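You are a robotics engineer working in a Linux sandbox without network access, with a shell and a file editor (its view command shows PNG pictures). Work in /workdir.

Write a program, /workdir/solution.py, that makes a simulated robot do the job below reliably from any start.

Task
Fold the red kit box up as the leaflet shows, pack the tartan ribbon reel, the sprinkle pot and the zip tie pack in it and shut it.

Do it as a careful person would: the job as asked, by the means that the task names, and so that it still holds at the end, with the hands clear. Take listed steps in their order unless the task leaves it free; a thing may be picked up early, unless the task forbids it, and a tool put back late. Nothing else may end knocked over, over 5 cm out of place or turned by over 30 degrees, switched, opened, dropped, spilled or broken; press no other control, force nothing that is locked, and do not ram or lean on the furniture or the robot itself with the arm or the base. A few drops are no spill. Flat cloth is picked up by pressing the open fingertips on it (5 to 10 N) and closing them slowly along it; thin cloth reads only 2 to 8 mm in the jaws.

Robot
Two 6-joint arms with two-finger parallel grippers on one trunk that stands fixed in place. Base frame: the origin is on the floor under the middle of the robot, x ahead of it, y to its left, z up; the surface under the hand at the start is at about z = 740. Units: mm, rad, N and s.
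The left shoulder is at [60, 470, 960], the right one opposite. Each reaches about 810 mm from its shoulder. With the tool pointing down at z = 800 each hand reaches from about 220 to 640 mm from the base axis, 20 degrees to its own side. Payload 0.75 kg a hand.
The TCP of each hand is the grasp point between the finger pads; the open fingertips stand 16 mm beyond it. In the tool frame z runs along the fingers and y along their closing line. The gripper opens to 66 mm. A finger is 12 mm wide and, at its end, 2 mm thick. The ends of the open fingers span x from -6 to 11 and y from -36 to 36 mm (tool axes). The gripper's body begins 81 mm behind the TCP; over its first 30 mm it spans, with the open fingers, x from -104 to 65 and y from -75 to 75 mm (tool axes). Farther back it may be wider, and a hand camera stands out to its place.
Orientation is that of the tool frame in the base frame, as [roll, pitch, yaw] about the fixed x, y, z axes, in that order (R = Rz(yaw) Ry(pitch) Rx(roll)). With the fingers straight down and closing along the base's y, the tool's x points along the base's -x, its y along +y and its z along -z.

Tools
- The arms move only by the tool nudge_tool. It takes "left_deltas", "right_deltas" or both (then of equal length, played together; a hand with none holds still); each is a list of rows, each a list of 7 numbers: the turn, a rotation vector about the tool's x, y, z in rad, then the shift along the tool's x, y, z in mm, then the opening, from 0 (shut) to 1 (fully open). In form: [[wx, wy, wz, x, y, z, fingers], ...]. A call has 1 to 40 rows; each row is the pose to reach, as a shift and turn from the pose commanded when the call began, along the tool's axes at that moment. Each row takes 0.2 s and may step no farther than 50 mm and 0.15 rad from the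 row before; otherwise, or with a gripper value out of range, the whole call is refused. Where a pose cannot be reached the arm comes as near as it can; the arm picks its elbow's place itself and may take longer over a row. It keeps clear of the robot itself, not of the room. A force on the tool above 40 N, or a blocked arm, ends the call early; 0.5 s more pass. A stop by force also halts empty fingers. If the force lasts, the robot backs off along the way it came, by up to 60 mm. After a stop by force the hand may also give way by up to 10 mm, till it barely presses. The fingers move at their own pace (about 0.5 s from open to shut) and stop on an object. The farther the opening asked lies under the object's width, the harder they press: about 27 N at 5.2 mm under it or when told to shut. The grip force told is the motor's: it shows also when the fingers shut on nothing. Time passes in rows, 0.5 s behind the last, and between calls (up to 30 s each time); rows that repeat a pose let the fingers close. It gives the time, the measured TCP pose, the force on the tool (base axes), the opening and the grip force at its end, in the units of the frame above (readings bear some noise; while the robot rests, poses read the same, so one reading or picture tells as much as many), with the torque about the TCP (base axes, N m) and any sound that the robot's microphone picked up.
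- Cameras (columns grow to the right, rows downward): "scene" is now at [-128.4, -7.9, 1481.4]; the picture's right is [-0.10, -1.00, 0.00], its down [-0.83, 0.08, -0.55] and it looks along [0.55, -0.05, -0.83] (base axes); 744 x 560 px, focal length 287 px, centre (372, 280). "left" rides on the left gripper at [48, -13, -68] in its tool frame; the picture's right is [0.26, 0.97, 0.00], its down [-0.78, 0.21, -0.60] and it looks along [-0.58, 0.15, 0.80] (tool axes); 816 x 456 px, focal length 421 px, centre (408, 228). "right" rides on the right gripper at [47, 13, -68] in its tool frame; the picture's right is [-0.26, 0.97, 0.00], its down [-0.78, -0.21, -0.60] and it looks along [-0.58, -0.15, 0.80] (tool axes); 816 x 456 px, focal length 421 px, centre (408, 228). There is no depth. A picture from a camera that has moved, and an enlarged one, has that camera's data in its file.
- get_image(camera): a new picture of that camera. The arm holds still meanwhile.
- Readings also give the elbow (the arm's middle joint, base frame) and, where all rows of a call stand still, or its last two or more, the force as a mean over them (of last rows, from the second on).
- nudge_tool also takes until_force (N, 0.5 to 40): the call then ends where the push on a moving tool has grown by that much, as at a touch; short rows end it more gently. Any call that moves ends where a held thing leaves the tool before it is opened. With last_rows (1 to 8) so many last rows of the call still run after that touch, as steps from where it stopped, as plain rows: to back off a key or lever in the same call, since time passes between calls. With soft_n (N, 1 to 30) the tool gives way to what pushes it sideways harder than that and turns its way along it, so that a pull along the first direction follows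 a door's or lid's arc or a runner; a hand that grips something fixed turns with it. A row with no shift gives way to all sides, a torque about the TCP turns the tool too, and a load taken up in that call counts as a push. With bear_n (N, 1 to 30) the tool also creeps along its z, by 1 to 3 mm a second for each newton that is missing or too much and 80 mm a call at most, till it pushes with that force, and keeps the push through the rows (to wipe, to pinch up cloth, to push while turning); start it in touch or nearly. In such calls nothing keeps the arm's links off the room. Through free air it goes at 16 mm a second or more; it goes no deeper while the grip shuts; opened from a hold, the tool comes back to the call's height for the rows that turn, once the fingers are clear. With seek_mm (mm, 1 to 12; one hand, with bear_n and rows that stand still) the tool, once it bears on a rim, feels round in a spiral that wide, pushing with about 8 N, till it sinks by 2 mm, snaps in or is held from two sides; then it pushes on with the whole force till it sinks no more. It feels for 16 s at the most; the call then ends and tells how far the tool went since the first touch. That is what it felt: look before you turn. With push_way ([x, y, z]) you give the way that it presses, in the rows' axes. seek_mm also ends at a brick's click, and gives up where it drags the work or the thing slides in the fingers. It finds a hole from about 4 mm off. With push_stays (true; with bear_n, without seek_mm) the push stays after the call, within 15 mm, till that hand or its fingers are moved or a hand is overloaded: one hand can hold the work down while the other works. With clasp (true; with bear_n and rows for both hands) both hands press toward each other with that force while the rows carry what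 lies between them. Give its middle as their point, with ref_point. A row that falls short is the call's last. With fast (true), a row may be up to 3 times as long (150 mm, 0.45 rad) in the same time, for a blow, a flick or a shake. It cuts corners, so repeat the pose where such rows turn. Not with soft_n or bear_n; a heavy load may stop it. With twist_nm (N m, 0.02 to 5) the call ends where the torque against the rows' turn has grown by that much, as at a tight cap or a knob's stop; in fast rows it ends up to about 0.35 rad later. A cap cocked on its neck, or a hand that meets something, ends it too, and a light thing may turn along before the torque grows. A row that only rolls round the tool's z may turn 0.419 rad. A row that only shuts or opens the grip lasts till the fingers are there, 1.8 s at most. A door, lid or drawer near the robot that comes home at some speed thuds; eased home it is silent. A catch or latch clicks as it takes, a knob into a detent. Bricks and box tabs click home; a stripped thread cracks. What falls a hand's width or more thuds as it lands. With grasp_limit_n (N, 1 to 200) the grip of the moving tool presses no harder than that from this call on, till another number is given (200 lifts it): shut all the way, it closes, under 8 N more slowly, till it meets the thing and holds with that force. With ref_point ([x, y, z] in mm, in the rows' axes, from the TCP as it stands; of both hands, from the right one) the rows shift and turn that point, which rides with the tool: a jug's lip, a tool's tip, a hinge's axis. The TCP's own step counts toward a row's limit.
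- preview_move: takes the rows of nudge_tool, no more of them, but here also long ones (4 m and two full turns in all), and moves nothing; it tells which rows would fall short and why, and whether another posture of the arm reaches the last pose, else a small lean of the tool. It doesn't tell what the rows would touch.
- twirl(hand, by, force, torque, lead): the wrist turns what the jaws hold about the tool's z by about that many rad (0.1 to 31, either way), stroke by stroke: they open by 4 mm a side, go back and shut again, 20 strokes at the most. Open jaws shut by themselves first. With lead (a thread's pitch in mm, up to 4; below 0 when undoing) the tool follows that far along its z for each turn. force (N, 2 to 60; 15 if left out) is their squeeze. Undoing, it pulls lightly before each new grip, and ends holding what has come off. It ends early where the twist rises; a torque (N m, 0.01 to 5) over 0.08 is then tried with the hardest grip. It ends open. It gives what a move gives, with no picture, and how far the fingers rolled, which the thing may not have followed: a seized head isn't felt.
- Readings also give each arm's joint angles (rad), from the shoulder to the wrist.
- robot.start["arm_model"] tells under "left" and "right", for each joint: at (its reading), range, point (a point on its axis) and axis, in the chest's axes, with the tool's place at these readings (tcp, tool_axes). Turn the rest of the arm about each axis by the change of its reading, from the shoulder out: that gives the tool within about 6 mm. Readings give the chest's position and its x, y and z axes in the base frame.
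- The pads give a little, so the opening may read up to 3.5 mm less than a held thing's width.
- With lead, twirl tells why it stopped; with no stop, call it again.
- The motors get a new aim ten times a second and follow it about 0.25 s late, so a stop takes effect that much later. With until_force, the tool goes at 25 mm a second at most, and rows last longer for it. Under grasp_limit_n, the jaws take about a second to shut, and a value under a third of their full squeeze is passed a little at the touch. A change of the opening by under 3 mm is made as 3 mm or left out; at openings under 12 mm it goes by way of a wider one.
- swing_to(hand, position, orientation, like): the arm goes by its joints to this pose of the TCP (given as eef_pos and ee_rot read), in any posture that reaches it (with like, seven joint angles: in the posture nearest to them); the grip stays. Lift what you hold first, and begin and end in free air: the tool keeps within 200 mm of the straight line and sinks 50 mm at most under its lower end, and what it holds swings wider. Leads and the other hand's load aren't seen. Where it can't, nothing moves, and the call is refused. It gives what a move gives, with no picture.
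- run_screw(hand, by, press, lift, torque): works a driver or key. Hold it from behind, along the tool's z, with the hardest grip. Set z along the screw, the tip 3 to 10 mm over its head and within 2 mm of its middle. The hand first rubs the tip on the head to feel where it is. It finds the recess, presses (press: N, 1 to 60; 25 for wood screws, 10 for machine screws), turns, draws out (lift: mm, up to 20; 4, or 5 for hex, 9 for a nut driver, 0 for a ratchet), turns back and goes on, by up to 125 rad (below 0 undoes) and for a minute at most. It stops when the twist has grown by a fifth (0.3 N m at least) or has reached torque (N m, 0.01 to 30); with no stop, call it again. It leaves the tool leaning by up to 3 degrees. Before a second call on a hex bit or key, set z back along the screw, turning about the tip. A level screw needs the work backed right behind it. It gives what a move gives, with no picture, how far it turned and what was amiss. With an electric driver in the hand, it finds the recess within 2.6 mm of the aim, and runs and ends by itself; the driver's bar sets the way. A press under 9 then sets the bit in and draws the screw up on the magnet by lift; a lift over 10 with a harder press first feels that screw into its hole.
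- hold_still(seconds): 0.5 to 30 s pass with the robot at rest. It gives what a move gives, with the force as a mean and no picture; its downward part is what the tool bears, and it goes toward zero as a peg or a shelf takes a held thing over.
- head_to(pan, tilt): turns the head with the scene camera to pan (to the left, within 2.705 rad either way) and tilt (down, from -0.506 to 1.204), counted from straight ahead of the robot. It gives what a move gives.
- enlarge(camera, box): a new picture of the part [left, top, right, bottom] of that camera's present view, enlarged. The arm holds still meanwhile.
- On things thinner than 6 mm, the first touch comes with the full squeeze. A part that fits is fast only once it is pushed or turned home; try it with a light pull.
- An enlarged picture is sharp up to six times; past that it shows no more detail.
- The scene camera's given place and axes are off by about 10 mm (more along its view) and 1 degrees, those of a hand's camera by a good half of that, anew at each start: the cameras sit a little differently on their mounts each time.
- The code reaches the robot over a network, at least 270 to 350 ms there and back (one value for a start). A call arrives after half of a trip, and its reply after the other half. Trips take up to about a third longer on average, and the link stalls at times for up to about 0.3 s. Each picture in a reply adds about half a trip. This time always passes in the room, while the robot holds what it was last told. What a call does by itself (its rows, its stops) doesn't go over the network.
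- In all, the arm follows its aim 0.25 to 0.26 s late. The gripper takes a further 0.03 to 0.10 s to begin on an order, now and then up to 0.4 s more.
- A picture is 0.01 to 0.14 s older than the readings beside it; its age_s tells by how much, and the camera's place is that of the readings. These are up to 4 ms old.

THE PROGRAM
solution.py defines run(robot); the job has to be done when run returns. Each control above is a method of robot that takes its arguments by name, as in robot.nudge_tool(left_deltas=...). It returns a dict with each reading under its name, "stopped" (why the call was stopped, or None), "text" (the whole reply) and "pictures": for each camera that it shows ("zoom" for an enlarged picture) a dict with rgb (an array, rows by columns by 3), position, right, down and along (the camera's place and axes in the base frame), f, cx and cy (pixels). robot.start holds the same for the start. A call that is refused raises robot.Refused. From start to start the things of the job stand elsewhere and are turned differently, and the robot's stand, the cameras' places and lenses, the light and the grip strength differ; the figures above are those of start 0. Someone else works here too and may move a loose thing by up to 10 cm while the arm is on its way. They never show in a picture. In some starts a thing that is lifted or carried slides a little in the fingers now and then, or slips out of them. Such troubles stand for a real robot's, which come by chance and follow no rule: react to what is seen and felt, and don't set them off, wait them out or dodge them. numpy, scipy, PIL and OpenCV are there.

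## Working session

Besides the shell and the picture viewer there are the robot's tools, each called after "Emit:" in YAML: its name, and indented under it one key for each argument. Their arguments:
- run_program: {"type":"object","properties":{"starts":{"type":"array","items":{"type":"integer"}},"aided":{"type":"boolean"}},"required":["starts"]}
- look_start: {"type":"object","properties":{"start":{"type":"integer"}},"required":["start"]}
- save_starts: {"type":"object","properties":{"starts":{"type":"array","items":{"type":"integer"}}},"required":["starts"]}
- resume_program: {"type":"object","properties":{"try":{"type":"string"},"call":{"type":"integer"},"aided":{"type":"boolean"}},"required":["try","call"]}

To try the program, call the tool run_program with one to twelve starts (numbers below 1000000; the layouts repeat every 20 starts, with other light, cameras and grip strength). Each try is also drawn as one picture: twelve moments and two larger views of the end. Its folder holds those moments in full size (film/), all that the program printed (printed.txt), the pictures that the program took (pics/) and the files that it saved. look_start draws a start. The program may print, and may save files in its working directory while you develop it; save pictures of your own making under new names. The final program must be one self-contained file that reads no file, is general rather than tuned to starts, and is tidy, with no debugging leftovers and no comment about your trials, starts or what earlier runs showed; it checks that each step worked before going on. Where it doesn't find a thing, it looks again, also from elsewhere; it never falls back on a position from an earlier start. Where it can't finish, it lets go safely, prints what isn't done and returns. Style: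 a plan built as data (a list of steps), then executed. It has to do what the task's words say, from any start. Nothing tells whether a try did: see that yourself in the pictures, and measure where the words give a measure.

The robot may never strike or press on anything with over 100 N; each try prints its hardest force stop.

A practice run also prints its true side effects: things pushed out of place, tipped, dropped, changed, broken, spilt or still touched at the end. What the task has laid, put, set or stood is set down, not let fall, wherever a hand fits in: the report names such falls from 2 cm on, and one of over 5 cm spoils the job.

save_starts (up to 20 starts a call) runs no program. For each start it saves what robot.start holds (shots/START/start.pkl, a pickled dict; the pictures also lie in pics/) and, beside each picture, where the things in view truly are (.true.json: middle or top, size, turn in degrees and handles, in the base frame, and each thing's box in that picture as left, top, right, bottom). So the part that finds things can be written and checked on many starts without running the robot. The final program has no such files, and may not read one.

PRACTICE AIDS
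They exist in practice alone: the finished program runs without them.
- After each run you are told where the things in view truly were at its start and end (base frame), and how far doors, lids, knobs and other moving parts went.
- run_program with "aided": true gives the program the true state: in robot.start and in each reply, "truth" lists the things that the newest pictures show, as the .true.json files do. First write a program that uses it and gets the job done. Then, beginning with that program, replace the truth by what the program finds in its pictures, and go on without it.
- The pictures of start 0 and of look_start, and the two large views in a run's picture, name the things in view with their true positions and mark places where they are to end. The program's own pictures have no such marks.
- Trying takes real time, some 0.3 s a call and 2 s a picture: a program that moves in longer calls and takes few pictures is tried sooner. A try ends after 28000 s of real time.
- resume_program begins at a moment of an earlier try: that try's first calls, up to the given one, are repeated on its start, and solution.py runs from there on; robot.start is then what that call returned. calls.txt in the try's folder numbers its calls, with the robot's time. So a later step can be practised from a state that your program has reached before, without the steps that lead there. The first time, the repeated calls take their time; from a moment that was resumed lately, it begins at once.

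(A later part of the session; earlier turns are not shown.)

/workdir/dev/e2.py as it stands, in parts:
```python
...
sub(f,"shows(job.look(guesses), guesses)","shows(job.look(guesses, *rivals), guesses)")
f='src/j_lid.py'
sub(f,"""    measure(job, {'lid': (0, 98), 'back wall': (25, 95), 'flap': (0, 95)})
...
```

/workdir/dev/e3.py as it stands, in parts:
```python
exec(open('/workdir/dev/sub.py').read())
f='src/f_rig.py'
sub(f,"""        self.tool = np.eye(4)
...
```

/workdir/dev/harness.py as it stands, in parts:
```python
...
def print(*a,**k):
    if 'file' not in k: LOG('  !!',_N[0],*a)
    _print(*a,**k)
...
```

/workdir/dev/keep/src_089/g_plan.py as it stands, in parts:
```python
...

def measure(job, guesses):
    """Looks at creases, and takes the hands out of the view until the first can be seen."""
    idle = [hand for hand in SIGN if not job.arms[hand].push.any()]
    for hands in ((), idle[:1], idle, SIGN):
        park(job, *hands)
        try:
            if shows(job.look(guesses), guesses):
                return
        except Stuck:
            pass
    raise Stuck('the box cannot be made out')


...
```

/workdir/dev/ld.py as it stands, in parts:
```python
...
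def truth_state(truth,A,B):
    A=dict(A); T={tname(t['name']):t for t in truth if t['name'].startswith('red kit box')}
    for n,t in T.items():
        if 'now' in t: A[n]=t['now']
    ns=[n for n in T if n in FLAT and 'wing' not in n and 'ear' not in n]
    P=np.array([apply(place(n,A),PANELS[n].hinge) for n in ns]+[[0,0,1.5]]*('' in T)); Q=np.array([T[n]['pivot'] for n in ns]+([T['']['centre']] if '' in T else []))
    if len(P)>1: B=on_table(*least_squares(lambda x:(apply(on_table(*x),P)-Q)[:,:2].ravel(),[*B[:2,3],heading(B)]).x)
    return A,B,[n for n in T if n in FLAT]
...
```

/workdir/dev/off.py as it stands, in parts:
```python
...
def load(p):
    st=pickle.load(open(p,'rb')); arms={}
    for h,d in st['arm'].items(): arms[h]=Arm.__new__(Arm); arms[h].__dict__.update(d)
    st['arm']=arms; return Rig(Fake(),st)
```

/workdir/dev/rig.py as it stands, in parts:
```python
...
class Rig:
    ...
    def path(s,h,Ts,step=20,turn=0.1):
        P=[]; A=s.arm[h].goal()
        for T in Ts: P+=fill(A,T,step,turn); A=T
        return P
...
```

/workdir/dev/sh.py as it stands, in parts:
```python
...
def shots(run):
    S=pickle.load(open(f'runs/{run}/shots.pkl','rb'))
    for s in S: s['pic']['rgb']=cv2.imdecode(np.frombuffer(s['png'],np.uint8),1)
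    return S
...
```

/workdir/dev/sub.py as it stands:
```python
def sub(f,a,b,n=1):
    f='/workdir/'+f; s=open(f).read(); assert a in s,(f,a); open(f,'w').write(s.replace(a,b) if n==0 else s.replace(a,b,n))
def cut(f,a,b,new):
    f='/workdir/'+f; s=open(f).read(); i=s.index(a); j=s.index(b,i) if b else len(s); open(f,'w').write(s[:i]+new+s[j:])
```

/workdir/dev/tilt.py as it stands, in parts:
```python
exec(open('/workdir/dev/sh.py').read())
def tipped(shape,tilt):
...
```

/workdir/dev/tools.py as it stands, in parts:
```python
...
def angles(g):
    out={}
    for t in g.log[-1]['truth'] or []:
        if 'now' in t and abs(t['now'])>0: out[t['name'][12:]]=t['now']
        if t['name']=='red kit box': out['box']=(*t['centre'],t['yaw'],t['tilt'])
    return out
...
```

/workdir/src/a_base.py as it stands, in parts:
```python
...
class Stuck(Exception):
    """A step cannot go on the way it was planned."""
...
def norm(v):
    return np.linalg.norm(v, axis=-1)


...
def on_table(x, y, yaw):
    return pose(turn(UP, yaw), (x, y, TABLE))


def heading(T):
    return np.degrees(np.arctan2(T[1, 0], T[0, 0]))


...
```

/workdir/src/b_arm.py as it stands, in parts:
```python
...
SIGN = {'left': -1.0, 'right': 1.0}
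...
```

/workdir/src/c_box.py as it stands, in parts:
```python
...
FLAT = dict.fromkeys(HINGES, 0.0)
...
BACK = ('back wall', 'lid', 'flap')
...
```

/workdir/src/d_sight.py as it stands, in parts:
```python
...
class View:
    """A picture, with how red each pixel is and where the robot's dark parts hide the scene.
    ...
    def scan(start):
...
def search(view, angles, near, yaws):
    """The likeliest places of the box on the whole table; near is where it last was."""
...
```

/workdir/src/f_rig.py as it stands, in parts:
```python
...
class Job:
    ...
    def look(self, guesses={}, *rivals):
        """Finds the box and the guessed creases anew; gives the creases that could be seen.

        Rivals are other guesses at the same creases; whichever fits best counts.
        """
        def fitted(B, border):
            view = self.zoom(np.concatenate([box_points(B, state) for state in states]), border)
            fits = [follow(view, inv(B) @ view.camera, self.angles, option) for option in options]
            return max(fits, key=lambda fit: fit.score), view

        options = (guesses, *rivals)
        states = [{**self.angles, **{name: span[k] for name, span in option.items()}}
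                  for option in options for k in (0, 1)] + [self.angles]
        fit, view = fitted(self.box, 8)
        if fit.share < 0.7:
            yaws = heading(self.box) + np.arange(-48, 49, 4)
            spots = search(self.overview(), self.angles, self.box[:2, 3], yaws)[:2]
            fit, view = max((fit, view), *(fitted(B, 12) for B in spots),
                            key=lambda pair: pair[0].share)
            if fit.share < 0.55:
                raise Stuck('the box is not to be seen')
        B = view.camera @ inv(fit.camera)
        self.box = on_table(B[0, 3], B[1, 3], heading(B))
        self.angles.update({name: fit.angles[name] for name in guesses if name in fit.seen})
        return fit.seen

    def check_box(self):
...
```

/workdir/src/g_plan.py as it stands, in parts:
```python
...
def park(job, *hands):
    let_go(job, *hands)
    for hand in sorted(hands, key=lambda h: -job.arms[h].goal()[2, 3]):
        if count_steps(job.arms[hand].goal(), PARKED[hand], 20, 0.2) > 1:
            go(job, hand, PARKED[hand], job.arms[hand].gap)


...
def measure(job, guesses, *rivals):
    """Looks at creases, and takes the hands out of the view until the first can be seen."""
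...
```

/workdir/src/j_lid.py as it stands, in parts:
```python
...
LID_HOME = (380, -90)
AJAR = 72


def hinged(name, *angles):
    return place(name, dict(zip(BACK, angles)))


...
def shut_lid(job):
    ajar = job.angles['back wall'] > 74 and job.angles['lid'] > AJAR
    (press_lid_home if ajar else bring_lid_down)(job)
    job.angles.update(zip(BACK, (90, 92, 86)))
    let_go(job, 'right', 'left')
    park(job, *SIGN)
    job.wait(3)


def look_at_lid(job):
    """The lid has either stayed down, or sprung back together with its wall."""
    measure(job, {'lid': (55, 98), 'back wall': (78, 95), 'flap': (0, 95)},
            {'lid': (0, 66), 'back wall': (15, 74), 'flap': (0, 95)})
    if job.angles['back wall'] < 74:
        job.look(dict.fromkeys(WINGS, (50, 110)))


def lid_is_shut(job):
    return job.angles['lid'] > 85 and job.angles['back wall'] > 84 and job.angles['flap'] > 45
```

```bash
cd /workdir
for s in 179 172 168 162 165 171; do echo == $s; sed -n '/SHUT THE LID try 0/,$p' runs/152_start$s/log.txt | cut -c1-170 | head -34; done
```

```text
== 179
SHUT THE LID try 0 call 398 t 1096
  plan 398 r 1.5 None l 2.5 -100 cpu 0.6
  look 400 307 -133 184.7 err -0.9 -0.3 0.0 wt?84/90 iw?96/89
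  look 403 307 -133 184.7 err -1.0 -0.1 0.0 wt?84/91 iw?96/88
  look 409 308 -131 184.9 err -0.0 0.3 0.3 wt?84/92 iw?96/87 l=75/73 f=53/45
  look 411 308 -129 184.9 err -0.6 0.3 0.1 wt?84/92 iw?96/87 l=72/70 f=53/45
  look 414 309 -127 184.6 err -0.3 0.4 0.3 wt?84/92 iw?96/87 l=69/67 f?53/108
  T 415 guided 90.6 67.2 107.9 tipL [ -0.5 -85.9  61. ] FL [  4. -14.  -1.] FR [ 4.  7. 11.]
  T 417 after ['right'] 90.6 73.5 120.2 tipL [  3.7 -84.8  59.2] FL [  5. -14.  -2.] FR [10. 13. 22.]
  !! 417 Trying to shut the lid: injected.
  look 428 328 -124 184.0 err -0.9 -1.6 0.6 wt?84/92 iw?96/87 bw=89/88 l?7/94 f?53/86
  look 429 328 -124 184.0 err -0.6 -1.5 0.6 wt?84/92 iw?96/87 bw=88/88 l?7/94 f?53/86
  look 430 328 -124 184.0 err -0.8 -1.6 0.6 wt?84/92 iw?96/87 bw=89/88 l?7/94 f?53/86
  look 431 328 -124 184.0 err -0.6 -1.5 0.6 wt?84/92 iw?96/87 bw=88/88 l?7/94 f?53/86
  !! 431 After trying to shut the lid: the box cannot be made out.
SHUT THE LID try 1 call 431 t 1163
  plan 431 r 1.3 None l 2.2 -90 cpu 0.1
  look 436 FAILED the box is not to be seen
  !! 436 Trying to shut the lid: the box is not to be seen.
  look 441 328 -124 184.0 err -0.8 -1.6 0.6 wt?84/92 iw?96/87 bw=89/88 l?7/94 f?53/86
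  look 442 328 -124 184.0 err -0.6 -1.5 0.6 wt?84/92 iw?96/87 bw=88/88 l?7/94 f?53/86
  look 443 328 -124 184.0 err -0.8 -1.6 0.6 wt?84/92 iw?96/87 bw=89/88 l?7/94 f?53/86
  look 444 328 -124 184.0 err -0.6 -1.5 0.6 wt?84/92 iw?96/87 bw=88/88 l?7/94 f?53/86
  !! 444 After trying to shut the lid: the box cannot be made out.
SHUT THE LID try 2 call 444 t 1195
  plan 444 r 1.3 None l 2.2 -90 cpu 0.1
  look 449 FAILED the box is not to be seen
  !! 449 Trying to shut the lid: the box is not to be seen.
  look 454 328 -124 184.0 err -0.8 -1.6 0.6 wt?84/92 iw?96/87 bw=89/88 l?7/94 f?53/86
  look 455 328 -124 184.0 err -0.6 -1.5 0.6 wt?84/92 iw?96/87 bw=88/88 l?7/94 f?53/86
  look 456 328 -124 184.0 err -0.8 -1.6 0.6 wt?84/92 iw?96/87 bw=89/88 l?7/94 f?53/86
  look 457 328 -124 184.0 err -0.6 -1.5 0.6 wt?84/92 iw?96/87 bw=88/88 l?7/94 f?53/86
  !! 457 After trying to shut the lid: the box cannot be made out.
SHUT THE LID try 3 call 457 t 1227
== 172
SHUT THE LID try 0 call 373 t 1066
  plan 373 r 1.5 None l 2.4 -90 cpu 0.1
  look 375 321 -106 183.8 err -5.7 -0.8 0.3 wt=84/89 iw?96/90
  look 378 321 -106 183.8 err -5.7 -0.8 0.3 wt=84/89 iw?96/90
  look 384 321 -106 183.8 err -5.6 -1.7 0.1 wt?84/89 iw?96/90 l=72/72
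  look 387 322 -104 183.8 err -5.8 -0.8 0.2 wt=84/89 iw?96/90 l=72/72 f?52/113
  T 388 guided 90.5 71.5 112.9 tipL [  1.5 -83.2  62.5] FL [  3. -13.  -1.] FR [-2.  3.  9.]
  T 390 after ['right'] 89.1 78.5 122.7 tipL [  3.5 -82.6  60.9] FL [  3. -11.  -1.] FR [ 7. 10. 15.]
  T 392 after ['right', 'left'] 87.7 94.3 85.6 tipL [ -2.1 -93.8  65.3] FL [-6.  8. -4.] FR [ 4.  4. 10.]
  !! 392 Trying to shut the lid: injected.
  look 403 322 -104 184.0 err -5.7 -2.4 0.6 wt=84/89 iw?96/90 bw=88/88 l=95/94 f=70/86
END 403 t 1135 cpu 95
== 168
SHUT THE LID try 0 call 394 t 1132
  plan 394 r 1.8 None l 2.3 -90 cpu 0.6
  look 396 304 -130 182.4 err -0.6 -2.3 -0.7 fw=84/89 iw?96/90 lbe?99/92
  look 399 303 -130 182.4 err -0.6 -2.3 -0.6 fw=84/89 iw?96/90 lbe?99/92
  look 405 305 -130 182.5 err 0.4 -2.5 -0.6 fw=84/89 iw?96/90 l=72/69 lbe?99/92
  look 408 304 -130 182.4 err 0.4 -1.4 -0.5 fw?84/89 iw?96/90 l=73/71 f?53/108 lbe?99/92
  T 409 guided 90.4 70.9 108.7 tipL [  0.6 -84.6  63.9] FL [  6. -15.   0.] FR [7. 4. 9.]
  T 411 after ['right'] 90.5 72.3 114.1 tipL [  0.7 -84.7  61.4] FL [  3. -12.  -1.] FR [ 8. 11. 16.]
  T 413 after ['right', 'left'] 87.8 92.9 86.9 tipL [ -1.2 -94.5  62.7] FL [-6. 10. -5.] FR [-1.  2.  6.]
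  !! 413 Trying to shut the lid: injected.
  look 427 307 -133 184.3 err -23.5 -4.4 -0.7 fw=84/89 iw?96/90 bw=89/88 l=72/94 f=66/86 lbe?99/90
SHUT THE LID try 1 call 427 t 1199
  plan 427 r 1.5 None l 7.2 -90 cpu 0.6
  look 432 FAILED the box is not to be seen
  !! 432 Trying to shut the lid: the box is not to be seen.
  look 440 308 -137 184.4 err -23.2 -8.3 -0.7 fw=84/89 iw?96/90 bw=93/88 l=75/94 f=80/86 lbe?99/90
SHUT THE LID try 2 call 440 t 1226
  look 445 332 -135 184.4 err 1.2 -6.4 -0.6 fw?84/89 iw?96/90 bw=93/88 l=75/94 f?80/86 lbe?99/90
  look 446 332 -135 184.3 err 0.6 -6.6 -0.7 fw?84/89 iw?96/90 bw=93/88 l=101/94 f?80/86 lbe?99/90
END 446 t 1241 cpu 130
== 162
SHUT THE LID try 0 call 347 t 1044
  plan 347 r 1.5 None l 2.1 -90 cpu 0.1
  look 349 335 -70 182.2 err 1.2 3.3 0.1 iw?96/90
  look 352 335 -70 182.3 err 1.3 3.3 0.2 iw?96/90
  look 358 333 -68 182.4 err -0.2 4.2 -0.0 iw?96/90 l=72/71
  look 364 334 -67 182.4 err -0.2 3.9 0.1 iw?96/90 l=72/71 f?52/109
  T 365 guided 90.5 71.3 109.0 tipL [  1.9 -83.4  63.5] FL [  6. -12.   1.] FR [ 3.  8. 10.]
  T 367 after ['right'] 90.6 72.1 113.5 tipL [  1.8 -82.3  62.4] FL [ 4. -8. -2.] FR [ 7. 12. 18.]
  !! 367 Trying to shut the lid: injected.
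  look 381 356 -72 186.0 err 1.7 1.0 -0.2 iw?96/90 bw?28/88 l?9/94 f?52/86
  look 382 355 -72 186.0 err 1.4 1.0 -0.3 iw?96/90 bw=90/88 l=93/94 f=74/86
END 382 t 1112 cpu 89
== 165
SHUT THE LID try 0 call 378 t 1106
  plan 378 r 1.2 None l 1.6 -90 cpu 0.1
  look 380 362 -91 182.4 err 3.5 -3.0 -0.7 wt=84/89 iw?96/90
  look 383 362 -91 182.4 err 3.4 -2.9 -0.7 wt=84/89 iw?96/90
  look 389 360 -90 182.5 err 2.0 -3.1 -0.6 wt=84/89 iw?96/90 l=72/72
  look 392 360 -89 182.6 err 2.2 -2.7 -0.8 wt=84/89 iw?96/90 l?72/71 f?52/112
  T 393 guided 90.3 71.1 112.3 tipL [  1.4 -83.8  64. ] FL [  7. -14.   1.] FR [-7.  1.  5.]
  T 395 after ['right'] 89.9 77.9 122.3 tipL [  2.1 -83.4  62. ] FL [  6. -13.   0.] FR [ 5.  9. 14.]
  T 397 after ['right', 'left'] 87.7 94.3 85.5 tipL [ -2.3 -92.8  63.2] FL [-10.  11.  -4.] FR [ 7.  4. 11.]
  !! 397 Trying to shut the lid: injected.
  look 408 360 -89 182.6 err 2.4 -3.5 -0.3 wt=84/89 iw?96/90 bw=88/88 l=95/94 f?52/86
END 408 t 1174 cpu 78
== 171
SHUT THE LID try 0 call 391 t 1134
  plan 391 r 1.5 None l 1.9 -90 cpu 0.1
  look 393 339 -71 181.6 err -0.3 1.3 0.6 wt=84/90 iw?96/90
  look 396 340 -71 181.6 err -0.2 1.3 0.6 wt=84/90 iw?96/90
  look 402 338 -67 181.8 err -1.3 2.8 0.7 wt?84/90 iw?96/90 l=70/69
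  look 408 339 -66 181.7 err -1.6 2.1 0.5 wt=84/90 iw?96/90 l=70/69 f?52/110
  T 409 guided 90.5 69.3 110.5 tipL [  2.1 -83.4  62.5] FL [  6. -12.   0.] FR [ 2.  8. 10.]
  T 411 after ['right'] 90.5 69.7 116.6 tipL [  2.5 -82.1  61.5] FL [ 4. -8. -1.] FR [10. 11. 18.]
  T 413 after ['right', 'left'] 88.8 93.2 86.7 tipL [ -0.9 -94.2  64.8] FL [-7.  6. -4.] FR [ 3.  6. 10.]
  !! 413 Trying to shut the lid: injected.
  look 427 FAILED the box is not to be seen
  look 431 FAILED the box is not to be seen
  look 435 FAILED the box is not to be seen
  look 439 FAILED the box is not to be seen
  !! 439 After trying to shut the lid: the box cannot be made out.
SHUT THE LID try 1 call 439 t 1204
  plan 439 r 1.5 None l 2.0 -90 cpu 0.1
  look 444 FAILED the box is not to be seen
  !! 444 Trying to shut the lid: the box is not to be seen.
  look 452 FAILED the box is not to be seen
  look 456 FAILED the box is not to be seen
  look 460 FAILED the box is not to be seen
  look 464 FAILED the box is not to be seen
  !! 464 After trying to shut the lid: the box cannot be made out.
SHUT THE LID try 2 call 464 t 1265
  plan 464 r 1.5 None l 2.0 -90 cpu 0.1
  look 469 FAILED the box is not to be seen
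  !! 469 Trying to shut the lid: the box is not to be seen.
  look 477 FAILED the box is not to be seen
  look 481 FAILED the box is not to be seen
  look 485 FAILED the box is not to be seen
  look 489 FAILED the box is not to be seen
  !! 489 After trying to shut the lid: the box cannot be made out.
SHUT THE LID try 3 call 489 t 1324
```

```bash
cd /workdir && cat src/d_sight.py; cat dev/relook.py
```

```text
# ---------------------------------------------------------------------------- seeing the box

FINGER_BLACK = 66
RIMS = rim_samples(5.0)
BORDERS = {name: np.linspace(c, np.roll(c, -1, 0), 10, axis=1).reshape(-1, 3)
           for name, c in CORNERS.items()}
Edges = namedtuple('Edges', 'panel point pixel normal tan mask')
Fit = namedtuple('Fit', 'camera angles seen share score')


def camera_pose(picture):
    axes = np.array([picture['right'], picture['down'], picture['along']]).T
    return pose(Rotation.from_matrix(axes).as_matrix(), picture['position'])


def sample(image, pixels):
    at = (pixels - 0.5).astype(np.float32)
    return cv2.remap(image, at[..., 0], at[..., 1], cv2.INTER_LINEAR,
                     borderMode=cv2.BORDER_REPLICATE)


def disc(size):
    return cv2.getStructuringElement(cv2.MORPH_ELLIPSE, (size, size))


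def peaks(strength, good, reach):
    """For each row, the offset from its middle of the best good peak, and whether it has one."""
    offsets = np.arange(strength.shape[1]) - strength.shape[1] // 2
    merit = np.where(good, strength / (1 + (2 * offsets / reach) ** 2), 0)[:, 1:-1]
    merit *= (strength[:, 1:-1] >= strength[:, :-2]) & (strength[:, 1:-1] >= strength[:, 2:])
    rows, k = np.arange(len(merit)), merit.argmax(1) + 1
    a, b, c = (strength[rows, k + d] for d in (-1, 0, 1))
    return offsets[k] + np.clip((a - c) / np.minimum(a - 2 * b + c, -1e-6) / 2, -1, 1), \
        merit[rows, k - 1] > 0


class View:
    """A picture, with how red each pixel is and where the robot's dark parts hide the scene.

    Where a camera shows the card pale, the redness is raised to make up for that.
    """

    def __init__(self, picture, black=0):
        self.f, self.centre = picture['f'], np.array([picture['cx'], picture['cy']])
        self.camera = camera_pose(picture)
        self.rgb = cv2.GaussianBlur(picture['rgb'].astype(np.float32), (0, 0), 0.7)
        self.size = np.array(self.rgb.shape[1::-1])
        red, green, blue = cv2.split(self.rgb)
        self.chroma = red - green
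        glare = 1 + 0.6 * np.clip((red - 215) / 40, 0, 1)
        redness = glare * self.chroma / (red + green + 20)
        usual = np.append(redness[(redness > 0.2) & (np.abs(green - blue) < self.chroma / 4)], 1)
        self.red = np.minimum(redness / np.clip(np.median(usual) / 0.41, 0.7, 1), 0.42)
        grey = (self.red < 0.24) & (self.red > -0.1)
        dark = self.rgb.max(2) < np.where(grey, np.where(self.near_platform(), 120, 80), black)
        dark = cv2.morphologyEx(np.uint8(dark), cv2.MORPH_OPEN, disc(7))
        self.hidden = np.float32(cv2.dilate(dark, disc(9)))
        self.card = np.clip((self.red - 0.26) / 0.08, -1, 1) * (1 - self.hidden)

    def project(self, camera, points):
        d = (points - camera[:3, 3]) @ camera[:3, :3]
        return self.centre + self.f * d[..., :2] / np.maximum(d[..., 2:], 1)

    def cast(self, camera, pixels, z):
        """Where the rays through pixels meet the level z."""
        d = (np.asarray(pixels, float) - self.centre) / self.f @ camera[:3, :2].T + camera[:3, 2]
        return camera[:3, 3] + d * (z - camera[2, 3]) / d[..., 2:]

    def near_platform(self):
        """Which pixels may show the robot's own platform."""
        pixels, eye = 4 * np.indices(self.size // 4).T + 1.5, self.camera[:3, 3]
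        hits = np.array([self.cast(self.camera, pixels, z[2]) for z in PLATFORM[1:]])
        ahead = (hits - eye) @ self.camera[:3, 2] > 0
        near = (ahead & (hits[..., 0] < PLATFORM.high[0] + 20)).any(0)
        return cv2.resize(np.uint8(near), self.size.tolist(), interpolation=cv2.INTER_NEAREST) > 0

    def inside(self, pixels, border=3):
        return ((pixels > border) & (pixels < self.size - border)).all(-1)

    def edges(self, camera, angles):
        """Where the box, seen from this pose in its frame, shows red against something else."""
        F, eye = places(angles), camera[:3, 3]
        eyes = np.einsum('kji,kj->ki', F[:, :3, :3], eye - F[:, :3, 3])
        face = np.where(eyes[:, 2] > CARD / 2, CARD, 0)
        mask = np.zeros(self.size[::-1], np.uint8)
        for name, T, z in zip(NAMES, F, face):
            border = apply(T, BORDERS[name] + z * UP)
            border = border[(border - eye) @ camera[:3, 2] > 10]
            if len(border):
                cv2.fillPoly(mask, [np.int32((self.project(camera, border) - 0.5) * 8)], 1, shift=3)

        k, point, way, cut = RIMS
        out = np.cross(way, UP)
        near, far = point + face[k, None] * UP, point + (CARD - face[k, None]) * UP
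        local = np.array([near, far, near + way, near + out])
        world = np.einsum('nij,mnj->mni', F[k, :3, :3], local) + F[k, :3, 3]
        at, behind, ahead, beside = self.project(camera, world)
        rays = (world[0] - eye) @ F[:, :3, :3]
        hit = (CARD / 2 - eyes[:, 2:]) / (rays[..., 2] + 1e-9)
        spots = eyes[:, None, :2] + hit[..., None] * rays[..., :2]
        within = (spots @ HULLS[:, :, :2].transpose(0, 2, 1) + HULLS[:, None, :, 2] < 1).all(2)
        within &= (hit > 0) & (hit < 1 - 2 / norm(world[0] - eye))
        within[k, np.arange(len(k))] = False
        seen = ~within.any(0) & self.inside(at) & ((world[0] - eye) @ camera[:3, 2] > 30)

        normal = unit((ahead - at)[:, ::-1] * (1, -1))
        band = cut & (((eyes[k] - near) * out).sum(1) > 0)
        normal *= np.sign(((beside - at + band[:, None] * (behind - at)) * normal).sum(1))[:, None]
        width = band * ((behind - at) * normal).sum(1)
        band &= (width > 1.2) & ((world[3] - world[0])[:, 2] > 0.45)
        blurred = np.where(band | (width <= 0), 0, 1.5 / np.maximum(width, 2.5))[:, None]
        near, at = near + blurred * (far - near), at + blurred * (behind - at)

        def covered(pixels):
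            column, row = np.clip(pixels, 0, self.size - 1).astype(int).T
            return mask[row, column] > 0

        first = seen & covered(at - 2.5 * normal) & (band | ~covered(at + 2.5 * normal))
        second = seen & band & covered(behind + 2.5 * normal)
        return Edges(np.r_[k[first], k[second]], np.r_[near[first], far[second]],
                     np.r_[at[first], behind[second]], np.r_[normal[first], -normal[second]],
                     np.r_[band[first], band[second]], mask)

    def profiles(self, edges, reach):
        """Across each edge: how sharply red falls off, where that can be card, and if in sight."""
        offsets = np.arange(-reach - 3, reach + 3.5)
        pixels = edges.pixel[:, None] + offsets[:, None] * edges.normal[:, None]
        red, hidden = sample(self.red, pixels), sample(self.hidden, pixels)[:, 2:-2] > 0.5
        hidden |= ~self.inside(pixels[:, 2:-2])
        level = np.where(edges.tan[:, None], red, sample(self.chroma, pixels))
        fall, inner = level[:, 1:-3] - level[:, 3:-1], level[:, :-4]
        outer = np.minimum(level[:, 3:-1], level[:, 4:]) / np.where(edges.tan, .72, .55)[:, None]
        good = (red[:, :-4] > 0.28) & (fall > inner / 8) & (outer < inner) & ~hidden
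        return fall, good, ~hidden[:, reach + 1]

    def match(self, edges, reach):
        """The edges that have a partner in the picture, moved to the partner's pixel."""
        if not len(edges.panel):
            return edges
        offset, found = peaks(*self.profiles(edges, reach)[:2], reach)
        edges = edges._replace(pixel=edges.pixel + offset[:, None] * edges.normal)
        return Edges(*(column[found] for column in edges[:-1]), edges.mask)

    def judge(self, camera, angles, reach=2):
        """How well a guess explains the picture, and the share of its edges that are there."""
        edges = self.edges(camera, angles)
        if not len(edges.panel):
            return -np.inf, 0
        _, good, shown = self.profiles(edges, reach)
        found = (good[:, 1:-1].any(1) & shown).sum()
        area = cv2.mean(self.card, edges.mask)[0] * cv2.countNonZero(edges.mask)
        scale = self.f / norm(camera[:3, 3])
        return found - 0.45 * shown.sum() + area / (60 * scale ** 2), found / max(shown.sum(), 40)

    def refine(self, camera, angles, slack, hinge_slack, reaches):
        """Fits the camera's pose in the box frame and the creases to the picture's edges.

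        slack says how far the box may turn (rad) and shift, hinge_slack how far a crease may.
        """
        prior = np.r_[slack, np.radians(np.ones(len(HINGES)) * hinge_slack) + 1e-6]
        total, doubt, angles = np.zeros(len(prior)), prior, dict(angles)
        for reach in reaches:
            found = self.match(self.edges(camera, angles), reach)
            if len(found.panel) < 12:
                break
            F = places(angles)
            P = np.einsum('nij,nj->ni', F[found.panel, :3, :3], found.point) + F[found.panel, :3, 3]
            d = (P - camera[:3, 3]) @ camera[:3, :3]
            slope = np.c_[found.normal, -(found.normal * d[:, :2]).sum(1) / d[:, 2]]
            slope = self.f * slope / d[:, 2:] @ camera[:3, :3].T
            J = [np.cross(P, slope), slope]
            for j, name in enumerate(HINGES):
                lever = P - apply(F[j + 1], PANELS[name].hinge)
                axis = F[j + 1, :3, :3] @ cross(PANELS[name].way, UP)
                J.append((np.cross(lever, slope) @ axis * CARRIED[found.panel, j])[:, None])
            J = np.hstack(J) * prior
            error = ((found.pixel - self.project(camera, P)) * found.normal).sum(1)
            step = np.zeros(len(prior))
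            for width in np.geomspace(reach, max(reach / 5, 0.7), 6):
                weighted = J.T / (1 + ((error - J @ step) / width) ** 2) ** 2 / (2 * width) ** 2
                covariance = np.linalg.inv(weighted @ J + np.eye(len(prior)))
                step = covariance @ (weighted @ error - total)
            total, doubt = total + step, np.sqrt(np.diag(covariance)) * prior
            camera = inv(twist(step[:6] * prior[:6])) @ camera
            for name, change in zip(HINGES, np.degrees(step[6:] * prior[6:])):
                angles[name] += change
        score, share = self.judge(camera, angles)
        edges = self.edges(camera, angles)
        support = CARRIED[self.match(edges, 2).panel].sum(0) / (CARRIED[edges.panel].sum(0) + 4)
        seen = {name for name, d, s in zip(HINGES, np.degrees(doubt[6:]), support)
                if d < 3 and s > 0.35}
        return Fit(camera, angles, seen, share, score)


SLIDING = np.array([.001, .001, .05, 12, 12, .3])
PLAN_X, PLAN_Y = np.mgrid[40:860:5.0, -880:640:5.0]


def plan_view(view, image):
    """An image laid out on the table's plane, on the grid PLAN_X, PLAN_Y."""
    pixels = view.project(view.camera, np.dstack([PLAN_X, PLAN_Y, np.full_like(PLAN_X, TABLE)]))
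    return sample(image, pixels) * view.inside(pixels)


def follow(view, camera, angles, guesses):
    """Fits the box to a view; guesses gives the range in which to look for some creases.

    If the first of these isn't found, they are gone through again, and then from their lowest.
    """
    def scan(start):
        fit = view.refine(camera, start, SLIDING, 0.7, (24, 12, 6, 3))
        for name, (low, high) in guesses.items():
            step = 1.2 if name in BACK[:2] else 3
            tries = [{**fit.angles, name: a} for a in np.arange(low, high + step, step)]
            best = max(tries, key=lambda guess: view.judge(fit.camera, guess, 3)[0])
            fit = view.refine(fit.camera, best, SLIDING, slack, (8, 4))
        return view.refine(fit.camera, fit.angles, SLIDING, slack, (6, 3, 3))

    slack = np.array([15 if name in guesses else 0.7 for name in HINGES])
    found = scan({**angles, **{name: (low + high) / 2 for name, (low, high) in guesses.items()
                               if not low - 10 < angles[name] < high + 10}})
    for start in (found.angles, {name: span[0] for name, span in guesses.items()}):
        if not shows(found.seen, guesses):
            found = max(found, scan({**angles, **start}), key=lambda fit: fit.score)
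    return found


def shows(seen, guesses):
    """Whether the crease that matters, the first of the guesses, is among those seen."""
    return seen >= set(list(guesses)[:1])


def search(view, angles, near, yaws):
    """The likeliest places of the box on the whole table; near is where it last was."""
    seen, found = np.float32(plan_view(view, view.card)), []
    for yaw in yaws:
        B, shape = on_table(*near, yaw), np.zeros((181, 181), np.uint8)
        for name, F in zip(NAMES, places(angles)):
            pixels = view.project(view.camera, apply(B @ F, CORNERS[name]))
            cells = (view.cast(view.camera, pixels, TABLE)[:, :2] - near) / 5 + 90
            cv2.fillPoly(shape, [np.int32(cells[:, ::-1] * 8)], 1, shift=3)
        template = np.float32(shape * 2.0 - cv2.dilate(shape, disc(7)))
        scores = cv2.matchTemplate(np.pad(seen, 90), template, cv2.TM_CCORR)
        cell = np.unravel_index(scores.argmax(), scores.shape)
        found.append((scores[cell], PLAN_X[cell], PLAN_Y[cell], yaw))
    return [on_table(*spot[1:]) for spot in sorted(found, reverse=True)[:3]]


# relook.py SRCDIR RUN... : refit every recorded look that had guesses; crease errors against the truth
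import sys,glob,os,pickle
os.chdir('/workdir'); exec(open('dev/ld.py').read())
for f in sorted(glob.glob(sys.argv[1]+'/[a-y]_*.py')): exec(open(f).read())
for run in sys.argv[2:]:
    S=pickle.load(open(f'runs/{run}/shots.pkl','rb')); A=dict(FLAT); errs=[]; unseen=0; shares=[]
    for s in S:
        if not s['truth'] or s['box'] is None: continue
        A,B,_=truth_state(s['truth'],A,s['box']); g=s.get('guesses')
        if not g or not s['zoom']: continue
        v=View(dict(s['pic'],rgb=cv2.imdecode(np.frombuffer(s['png'],np.uint8),1))); v.camera=v.camera@s['mount']
        f=follow(v,inv(s['box'])@v.camera,s['angles'],g); shares.append(f.share); unseen+=not shows(f.seen,g)
        errs+=[abs(f.angles[n]-A[n]) for n in g if n in f.seen]
    print(run,len(shares),'unseen',unseen,'share %.3f'%np.mean(shares),'n',len(errs),'err mean %.2f'%np.mean(errs),np.sort(errs)[-4:].round(0))
```

```bash
cd /workdir && cat dev/ld.py | head -40; cat > dev/shutlook.py <<'E'
# refit the looks at the lid of recorded runs with the present sources
import sys,glob,os,pickle
os.chdir('/workdir'); exec(open('dev/ld.py').read())
for f in sorted(glob.glob('src/[a-y]_*.py')): exec(open(f).read())
def view_of(s):
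    v=View(dict(s['pic'],rgb=cv2.imdecode(np.frombuffer(s['png'],np.uint8),1))); v.camera=v.camera@s['mount']; return v
class Fake(Job):
    def __init__(s): pass
    def zoom(s,*a): s.n+=1; return s.z
    def overview(s):
        s.over=True
        if s.o is None: raise Stuck('no overview')
        return s.o
for run in sys.argv[1:]:
    S=pickle.load(open(f'runs/{run}/shots.pkl','rb')); A=dict(FLAT); done=0
    for i,s in enumerate(S):
        if not s['truth'] or s['box'] is None: continue
        A,B,_=truth_state(s['truth'],A,s['box']); g=s.get('guesses')
        if not g or not s['zoom'] or list(g)[:2]!=['lid','back wall'] or done>=2: continue
        done+=1
        first=s if S[i-1].get('guesses') is not None else S[i-3]
        ov=[t for t in S[i-3:] if not t['zoom'] and t['cam']=='scene']
        j=Fake(); j.n=0; j.over=False; j.z=view_of(first); j.o=view_of(ov[0]) if ov else None; j.box=first['box']; j.angles=dict(first['angles'])
        try: seen=j.look(*LID_STATES)
        except Stuck as e: print(run,s['n'],'FAILED',e); continue
        print(run,s['n'],'moved %.0f'%norm((first['box']-B)[:2,3]),'err',(j.box-B)[:2,3].round(1),'search' if j.over else '',' '.join('%s%s%.0f/%.0f'%(n[0],'=' if n in seen else '?',j.angles[n],A[n]) for n in BACK),lid_is_shut(j))
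E
python3 - <<'PY'
import sys; sys.path.insert(0,'/workdir/dev')
from sub import *
cut('src/j_lid.py','def look_at_lid(job):',"    if job.angles['back wall'] < 74:",'''def look_at_lid(job):
    measure(job, *LID_STATES)
''')
sub('src/j_lid.py',"AJAR = 72\n","""AJAR = 72
# Left alone, the lid stays shut, or stands ajar, or springs back together with its wall.
LID_STATES = ({'lid': (91, 97), 'back wall': (85, 90), 'flap': (82, 90)},
              {'lid': (55, 92), 'back wall': (78, 95), 'flap': (30, 95)},
              {'lid': (0, 66), 'back wall': (15, 74), 'flap': (0, 95)})
""")
PY
python3 dev/shutlook.py 152_start{179,172,168,162,165,171}
```

```text
import os,glob,pickle,time,sys,json
os.chdir('/workdir')
for _f in sorted(glob.glob('src/[a-y]_*.py')): exec(compile(open(_f).read(),_f,'exec'))
np.set_printoptions(suppress=True,linewidth=200,precision=2)
sys.path.insert(0,'dev')
from mont import montage
def tname(n): return n[12:].replace('lid flap','flap').replace('lid wing','wing')
def ab(n): return ''.join(w[0] for w in n.split())
def truth_state(truth,A,B):
    A=dict(A); T={tname(t['name']):t for t in truth if t['name'].startswith('red kit box')}
    for n,t in T.items():
        if 'now' in t: A[n]=t['now']
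    ns=[n for n in T if n in FLAT and 'wing' not in n and 'ear' not in n]
    P=np.array([apply(place(n,A),PANELS[n].hinge) for n in ns]+[[0,0,1.5]]*('' in T)); Q=np.array([T[n]['pivot'] for n in ns]+([T['']['centre']] if '' in T else []))
    if len(P)>1: B=on_table(*least_squares(lambda x:(apply(on_table(*x),P)-Q)[:,:2].ravel(),[*B[:2,3],heading(B)]).x)
    return A,B,[n for n in T if n in FLAT]
def draw(v,camera,A,reach=3):
    im=np.uint8(v.rgb).copy(); im[v.hidden>0,2]+=60; e=v.edges(camera,A); _,good,shown=v.profiles(e,reach)
    for p,g,s in zip(e.pixel,good.any(1),shown): cv2.circle(im,(int(p[0]),int(p[1])),1,(0,255,0) if g else (255,255,0) if s else (0,128,255),-1)
    return im
152_start179 428 moved 22 err [-19.9  -5.4]  b=92/88 l=67/74 f?53/120 False
152_start179 429 moved 2 err [-0.6 -1.5]  b=88/88 l?7/74 f?53/120 False
152_start172 403 moved 6 err [-6.2 -3.1]  b=91/88 l=71/94 f?52/86 False
152_start168 427 FAILED the box is not to be seen
152_start168 440 moved 24 err [-1.1 -6.9] search b=93/88 l=92/94 f?66/86 True
152_start162 381 moved 0 err [21.5 -5. ]  b=90/91 l=93/72 f?52/114 True
152_start162 382 moved 0 err [-0.3  0. ]  b=90/91 l=92/72 f=74/114 True
152_start165 408 moved 4 err [ 2.  -3.1]  b=91/88 l=71/94 f?52/86 False
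152_start171 427 FAILED the box is not to be seen
152_start171 431 FAILED the box is not to be seen
```

```bash
cd /workdir && python3 - <<'PY'
import sys; sys.path.insert(0,'/workdir/dev')
from sub import *
sub('dev/shutlook.py',"first=s if S[i-1].get('guesses') is not None else S[i-3]","first=S[i-4] if not S[i-3]['zoom'] and S[i-3]['cam']=='scene' else s")
sub('dev/shutlook.py',"ov=[t for t in S[i-3:] if","ov=[t for t in S[i-3:i+6] if")
sub('dev/shutlook.py',"'%s%s%.0f/%.0f'%(n[0],'=' if n in seen else '?',j.angles[n],A[n])","'%s%s%.0f'%(n[0],'=' if n in seen else '?',j.angles[n])")
PY
python3 dev/shutlook.py 152_start{179,172,168,162,165,171}; python3 - <<'PY'
import pickle,cv2,numpy as np
ims=[]
for r,n in (('179',428),('168',424),('171',424),('162',378)):
    S=pickle.load(open(f'/workdir/runs/152_start{r}/shots.pkl','rb'))
    s=[s for s in S if s['n']>=n][0]; print(r,[(t['n'],t['zoom']) for t in S if n-3<t['n']<n+6])
    ims.append(cv2.resize(cv2.imdecode(np.frombuffer(s['png'],np.uint8),1)[:,:,::-1],(744,560)))
cv2.imwrite('/tmp/a.png',np.vstack([np.hstack(ims[:2]),np.hstack(ims[2:])]))
PY
```

```text
152_start179 428 moved 20 err [-0.7 -1.6]  b=88 l?7 f?53 False
152_start179 429 moved 2 err [-0.6 -1.5]  b=88 l?7 f?53 False
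152_start172 403 moved 6 err [-5.7 -2.4]  b=88 l=95 f=70 True
152_start168 427 FAILED the box is not to be seen
152_start168 440 moved 24 err [-1.5 -2.7] search b=88 l=97 f?66 True
152_start162 381 moved 0 err [2.  5.2] search b?28 l?9 f?52 False
152_start162 382 moved 22 err [-0.1 -0. ]  b=90 l=93 f?52 True
152_start165 408 moved 4 err [ 2.4 -3.4]  b=88 l=95 f?52 True
152_start171 427 FAILED the box is not to be seen
152_start171 431 FAILED the box is not to be seen
179 [(428, True), (429, True), (430, True), (431, True), (433, True)]
168 [(424, True), (425, False), (426, True), (427, True), (429, True)]
171 [(424, True), (425, False), (426, True), (427, True), (428, True), (429, False)]
162 [(378, True), (379, False), (380, True), (381, True), (382, True)]
```

View /tmp/a.png

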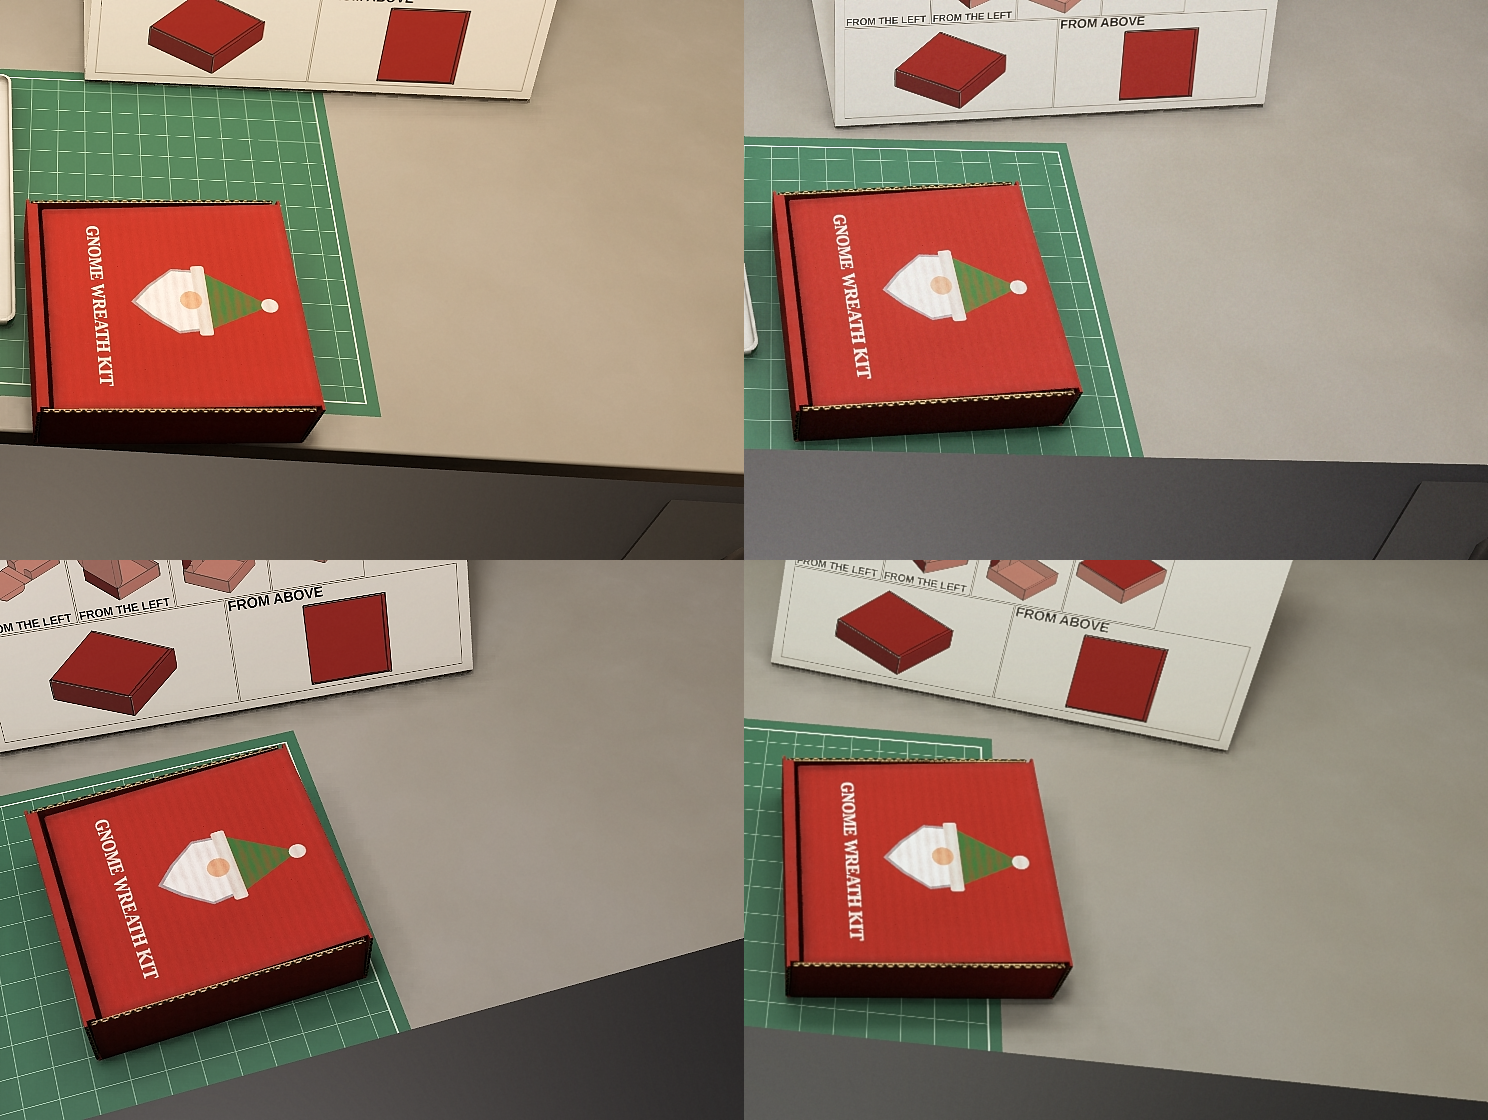

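```bash
cd /workdir && grep -n "measure(\|job.look(" src/*.py | cut -c1-150; grep -n -A14 "def look_at_roll" src/i_walls.py; python3 - <<'PY'
import sys; sys.path.insert(0,'/workdir/dev')
from sub import *
sub('src/d_sight.py','''    found = scan({**angles, **{name: (low + high) / 2 for name, (low, high) in guesses.items()
                               if not low - 10 < angles[name] < high + 10}})
''','''    found = scan(expected(angles, guesses))
''')
sub('src/d_sight.py','''def follow(view,''','''def expected(angles, guesses):
    """The creases as last seen, but for those that are guessed to be far from there."""
    return {**angles, **{name: (low + high) / 2 for name, (low, high) in guesses.items()
                         if not low - 10 < angles[name] < high + 10}}


def follow(view,''')
sub('src/f_rig.py','''            yaws = heading(self.box) + np.arange(-48, 49, 4)
            spots = search(self.overview(), self.angles, self.box[:2, 3], yaws)[:2]
''','''            scene, yaws = self.overview(), heading(self.box) + np.arange(-48, 49, 4)
            spots = [B for option in options for B in
                     search(scene, expected(self.angles, option), self.box[:2, 3], yaws)[:2]]
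''')
PY
```

```text
src/g_plan.py:262:def measure(job, guesses, *rivals):
src/g_plan.py:268:            if shows(job.look(guesses, *rivals), guesses):
src/g_plan.py:348:        job.look()
src/h_calib.py:205:    job.look()
src/i_walls.py:49:        job.look()
src/i_walls.py:282:    measure(job, {'front wall': (0, 96), 'wall top': (0, 96), 'inner wall': (0, 112)})
src/i_walls.py:311:    job.look()
src/j_lid.py:182:        job.look({'lid': (45, 88)})
src/j_lid.py:250:    measure(job, *LID_STATES)
src/j_lid.py:252:        job.look(dict.fromkeys(WINGS, (50, 110)))
src/k_items.py:63:    measure(job, {})
279:def look_at_roll(job):
280-    if job.clicks > 1:
281-        job.angles.update(TUCKED)
282-    measure(job, {'front wall': (0, 96), 'wall top': (0, 96), 'inner wall': (0, 112)})
283-
284-
285-def roll_is_down(job):
286-    return (job.clicks > 1 and job.levelled and job.angles['front wall'] > 82
287-            and job.angles['wall top'] > 60)
288-
289-
290-def roll_down(job, keys):
291-    """Rolls the inner wall down and works its tabs into their slots, pinching hard and lightly.
292-
293-    Before the jaws close in, the holding hand eases off, so that the box can centre between them.
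```

```bash
cd /workdir && python3 - <<'PY'
import sys; sys.path.insert(0,'/workdir/dev')
from sub import *
sub('src/g_plan.py','def measure(job, guesses, *rivals):','def measure(job, guesses):')
sub('src/g_plan.py','job.look(guesses, *rivals), guesses','job.look(guesses), guesses')
sub('src/j_lid.py','    measure(job, *LID_STATES)\n','    park(job, *SIGN)\n    job.look(*LID_STATES)\n')
sub('src/f_rig.py','whichever fits best counts.','whichever fits best counts as a whole.')
sub('src/f_rig.py','''        self.angles.update({name: fit.angles[name] for name in guesses if name in fit.seen})
''','''        self.angles.update({name: fit.angles[name] for name in guesses
                            if rivals or name in fit.seen})
''')
PY
cat >> dev/shutlook.py <<'E'
if '152_start179' in sys.argv:
    S=pickle.load(open('runs/152_start179/shots.pkl','rb')); s=[s for s in S if s['n']==428][0]
    for n,start in product((502,505,515),({},dict(zip(BACK,(90,92,86))))):
        f='runs/149_start179/pics/%d_zoom'%n; p=json.load(open(f+'.json')); p['rgb']=cv2.imread(f+'.png')[:,:,::-1].copy()
        p={**p,**p.get('camera',{})} if isinstance(p.get('camera'),dict) else p
        v=View(p); v.camera=v.camera@s['mount']
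        j=Fake(); j.n=0; j.over=False; j.z=v; j.o=None; j.box=on_table(313,-121,184); j.angles={**s['angles'],**start}
        seen=j.look(*LID_STATES); print('ajar',n,j.box[:2,3].round(),' '.join('%s%s%.0f'%(n[0],'=' if n in seen else '?',j.angles[n]) for n in BACK),lid_is_shut(j))
E
python3 dev/shutlook.py 152_start{179,172,168,162,165,171}; grep -l "SHUT THE LID try 1" runs/*/log.txt | tr '\n' ' '; ls -d runs/10[2-9]_start*/shots.pkl | tr '\n' ' '
```

```text
152_start179 428 moved 20 err [-0.7 -1.6]  b=88 l?105 f?82 True
152_start179 429 moved 2 err [-0.6 -1.5]  b=88 l?104 f?60 True
152_start172 403 moved 6 err [-5.7 -2.4]  b=88 l=95 f=70 True
152_start168 427 FAILED the box is not to be seen
152_start168 440 moved 24 err [-1.6 -2.7] search b=88 l=96 f?82 True
152_start162 381 moved 0 err [20.9 -2.7] search b=87 l?100 f?82 True
152_start162 382 moved 22 err [-0.1 -0. ]  b=90 l=93 f?82 True
152_start165 408 moved 4 err [ 2.4 -3.4]  b=88 l=95 f?70 True
152_start171 427 FAILED the box is not to be seen
152_start171 431 FAILED the box is not to be seen
ajar 502 [ 305. -122.] b=89 l=80 f=77 False
ajar 502 [ 305. -122.] b=89 l=80 f=77 False
ajar 505 [ 306. -122.] b=89 l=80 f=77 False
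ajar 505 [ 305. -122.] b=89 l=80 f=77 False
ajar 515 [ 306. -122.] b=89 l=80 f=77 False
ajar 515 [ 306. -122.] b=89 l=80 f=77 False
runs/077_start79/log.txt runs/083_start85/log.txt runs/089_start119/log.txt runs/107_start139/log.txt runs/108_start139/log.txt runs/109_start139/log.txt runs/110_start139/log.txt runs/111_start139/log.txt runs/152_start168/log.txt runs/152_start171/log.txt runs/152_start179/log.txt runs/102_start120/shots.pkl runs/102_start121/shots.pkl runs/102_start122/shots.pkl runs/102_start123/shots.pkl runs/102_start124/shots.pkl runs/102_start125/shots.pkl runs/102_start126/shots.pkl runs/102_start127/shots.pkl runs/102_start128/shots.pkl runs/102_start129/shots.pkl runs/103_start120/shots.pkl runs/104_start123/shots.pkl runs/105_start123/shots.pkl runs/106_start123/shots.pkl runs/107_start130/shots.pkl runs/107_start131/shots.pkl runs/107_start132/shots.pkl runs/107_start133/shots.pkl runs/107_start134/shots.pkl runs/107_start135/shots.pkl runs/107_start136/shots.pkl runs/107_start137/shots.pkl runs/107_start138/shots.pkl runs/107_start139/shots.pkl runs/108_start139/shots.pkl runs/109_start139/shots.pkl 
```

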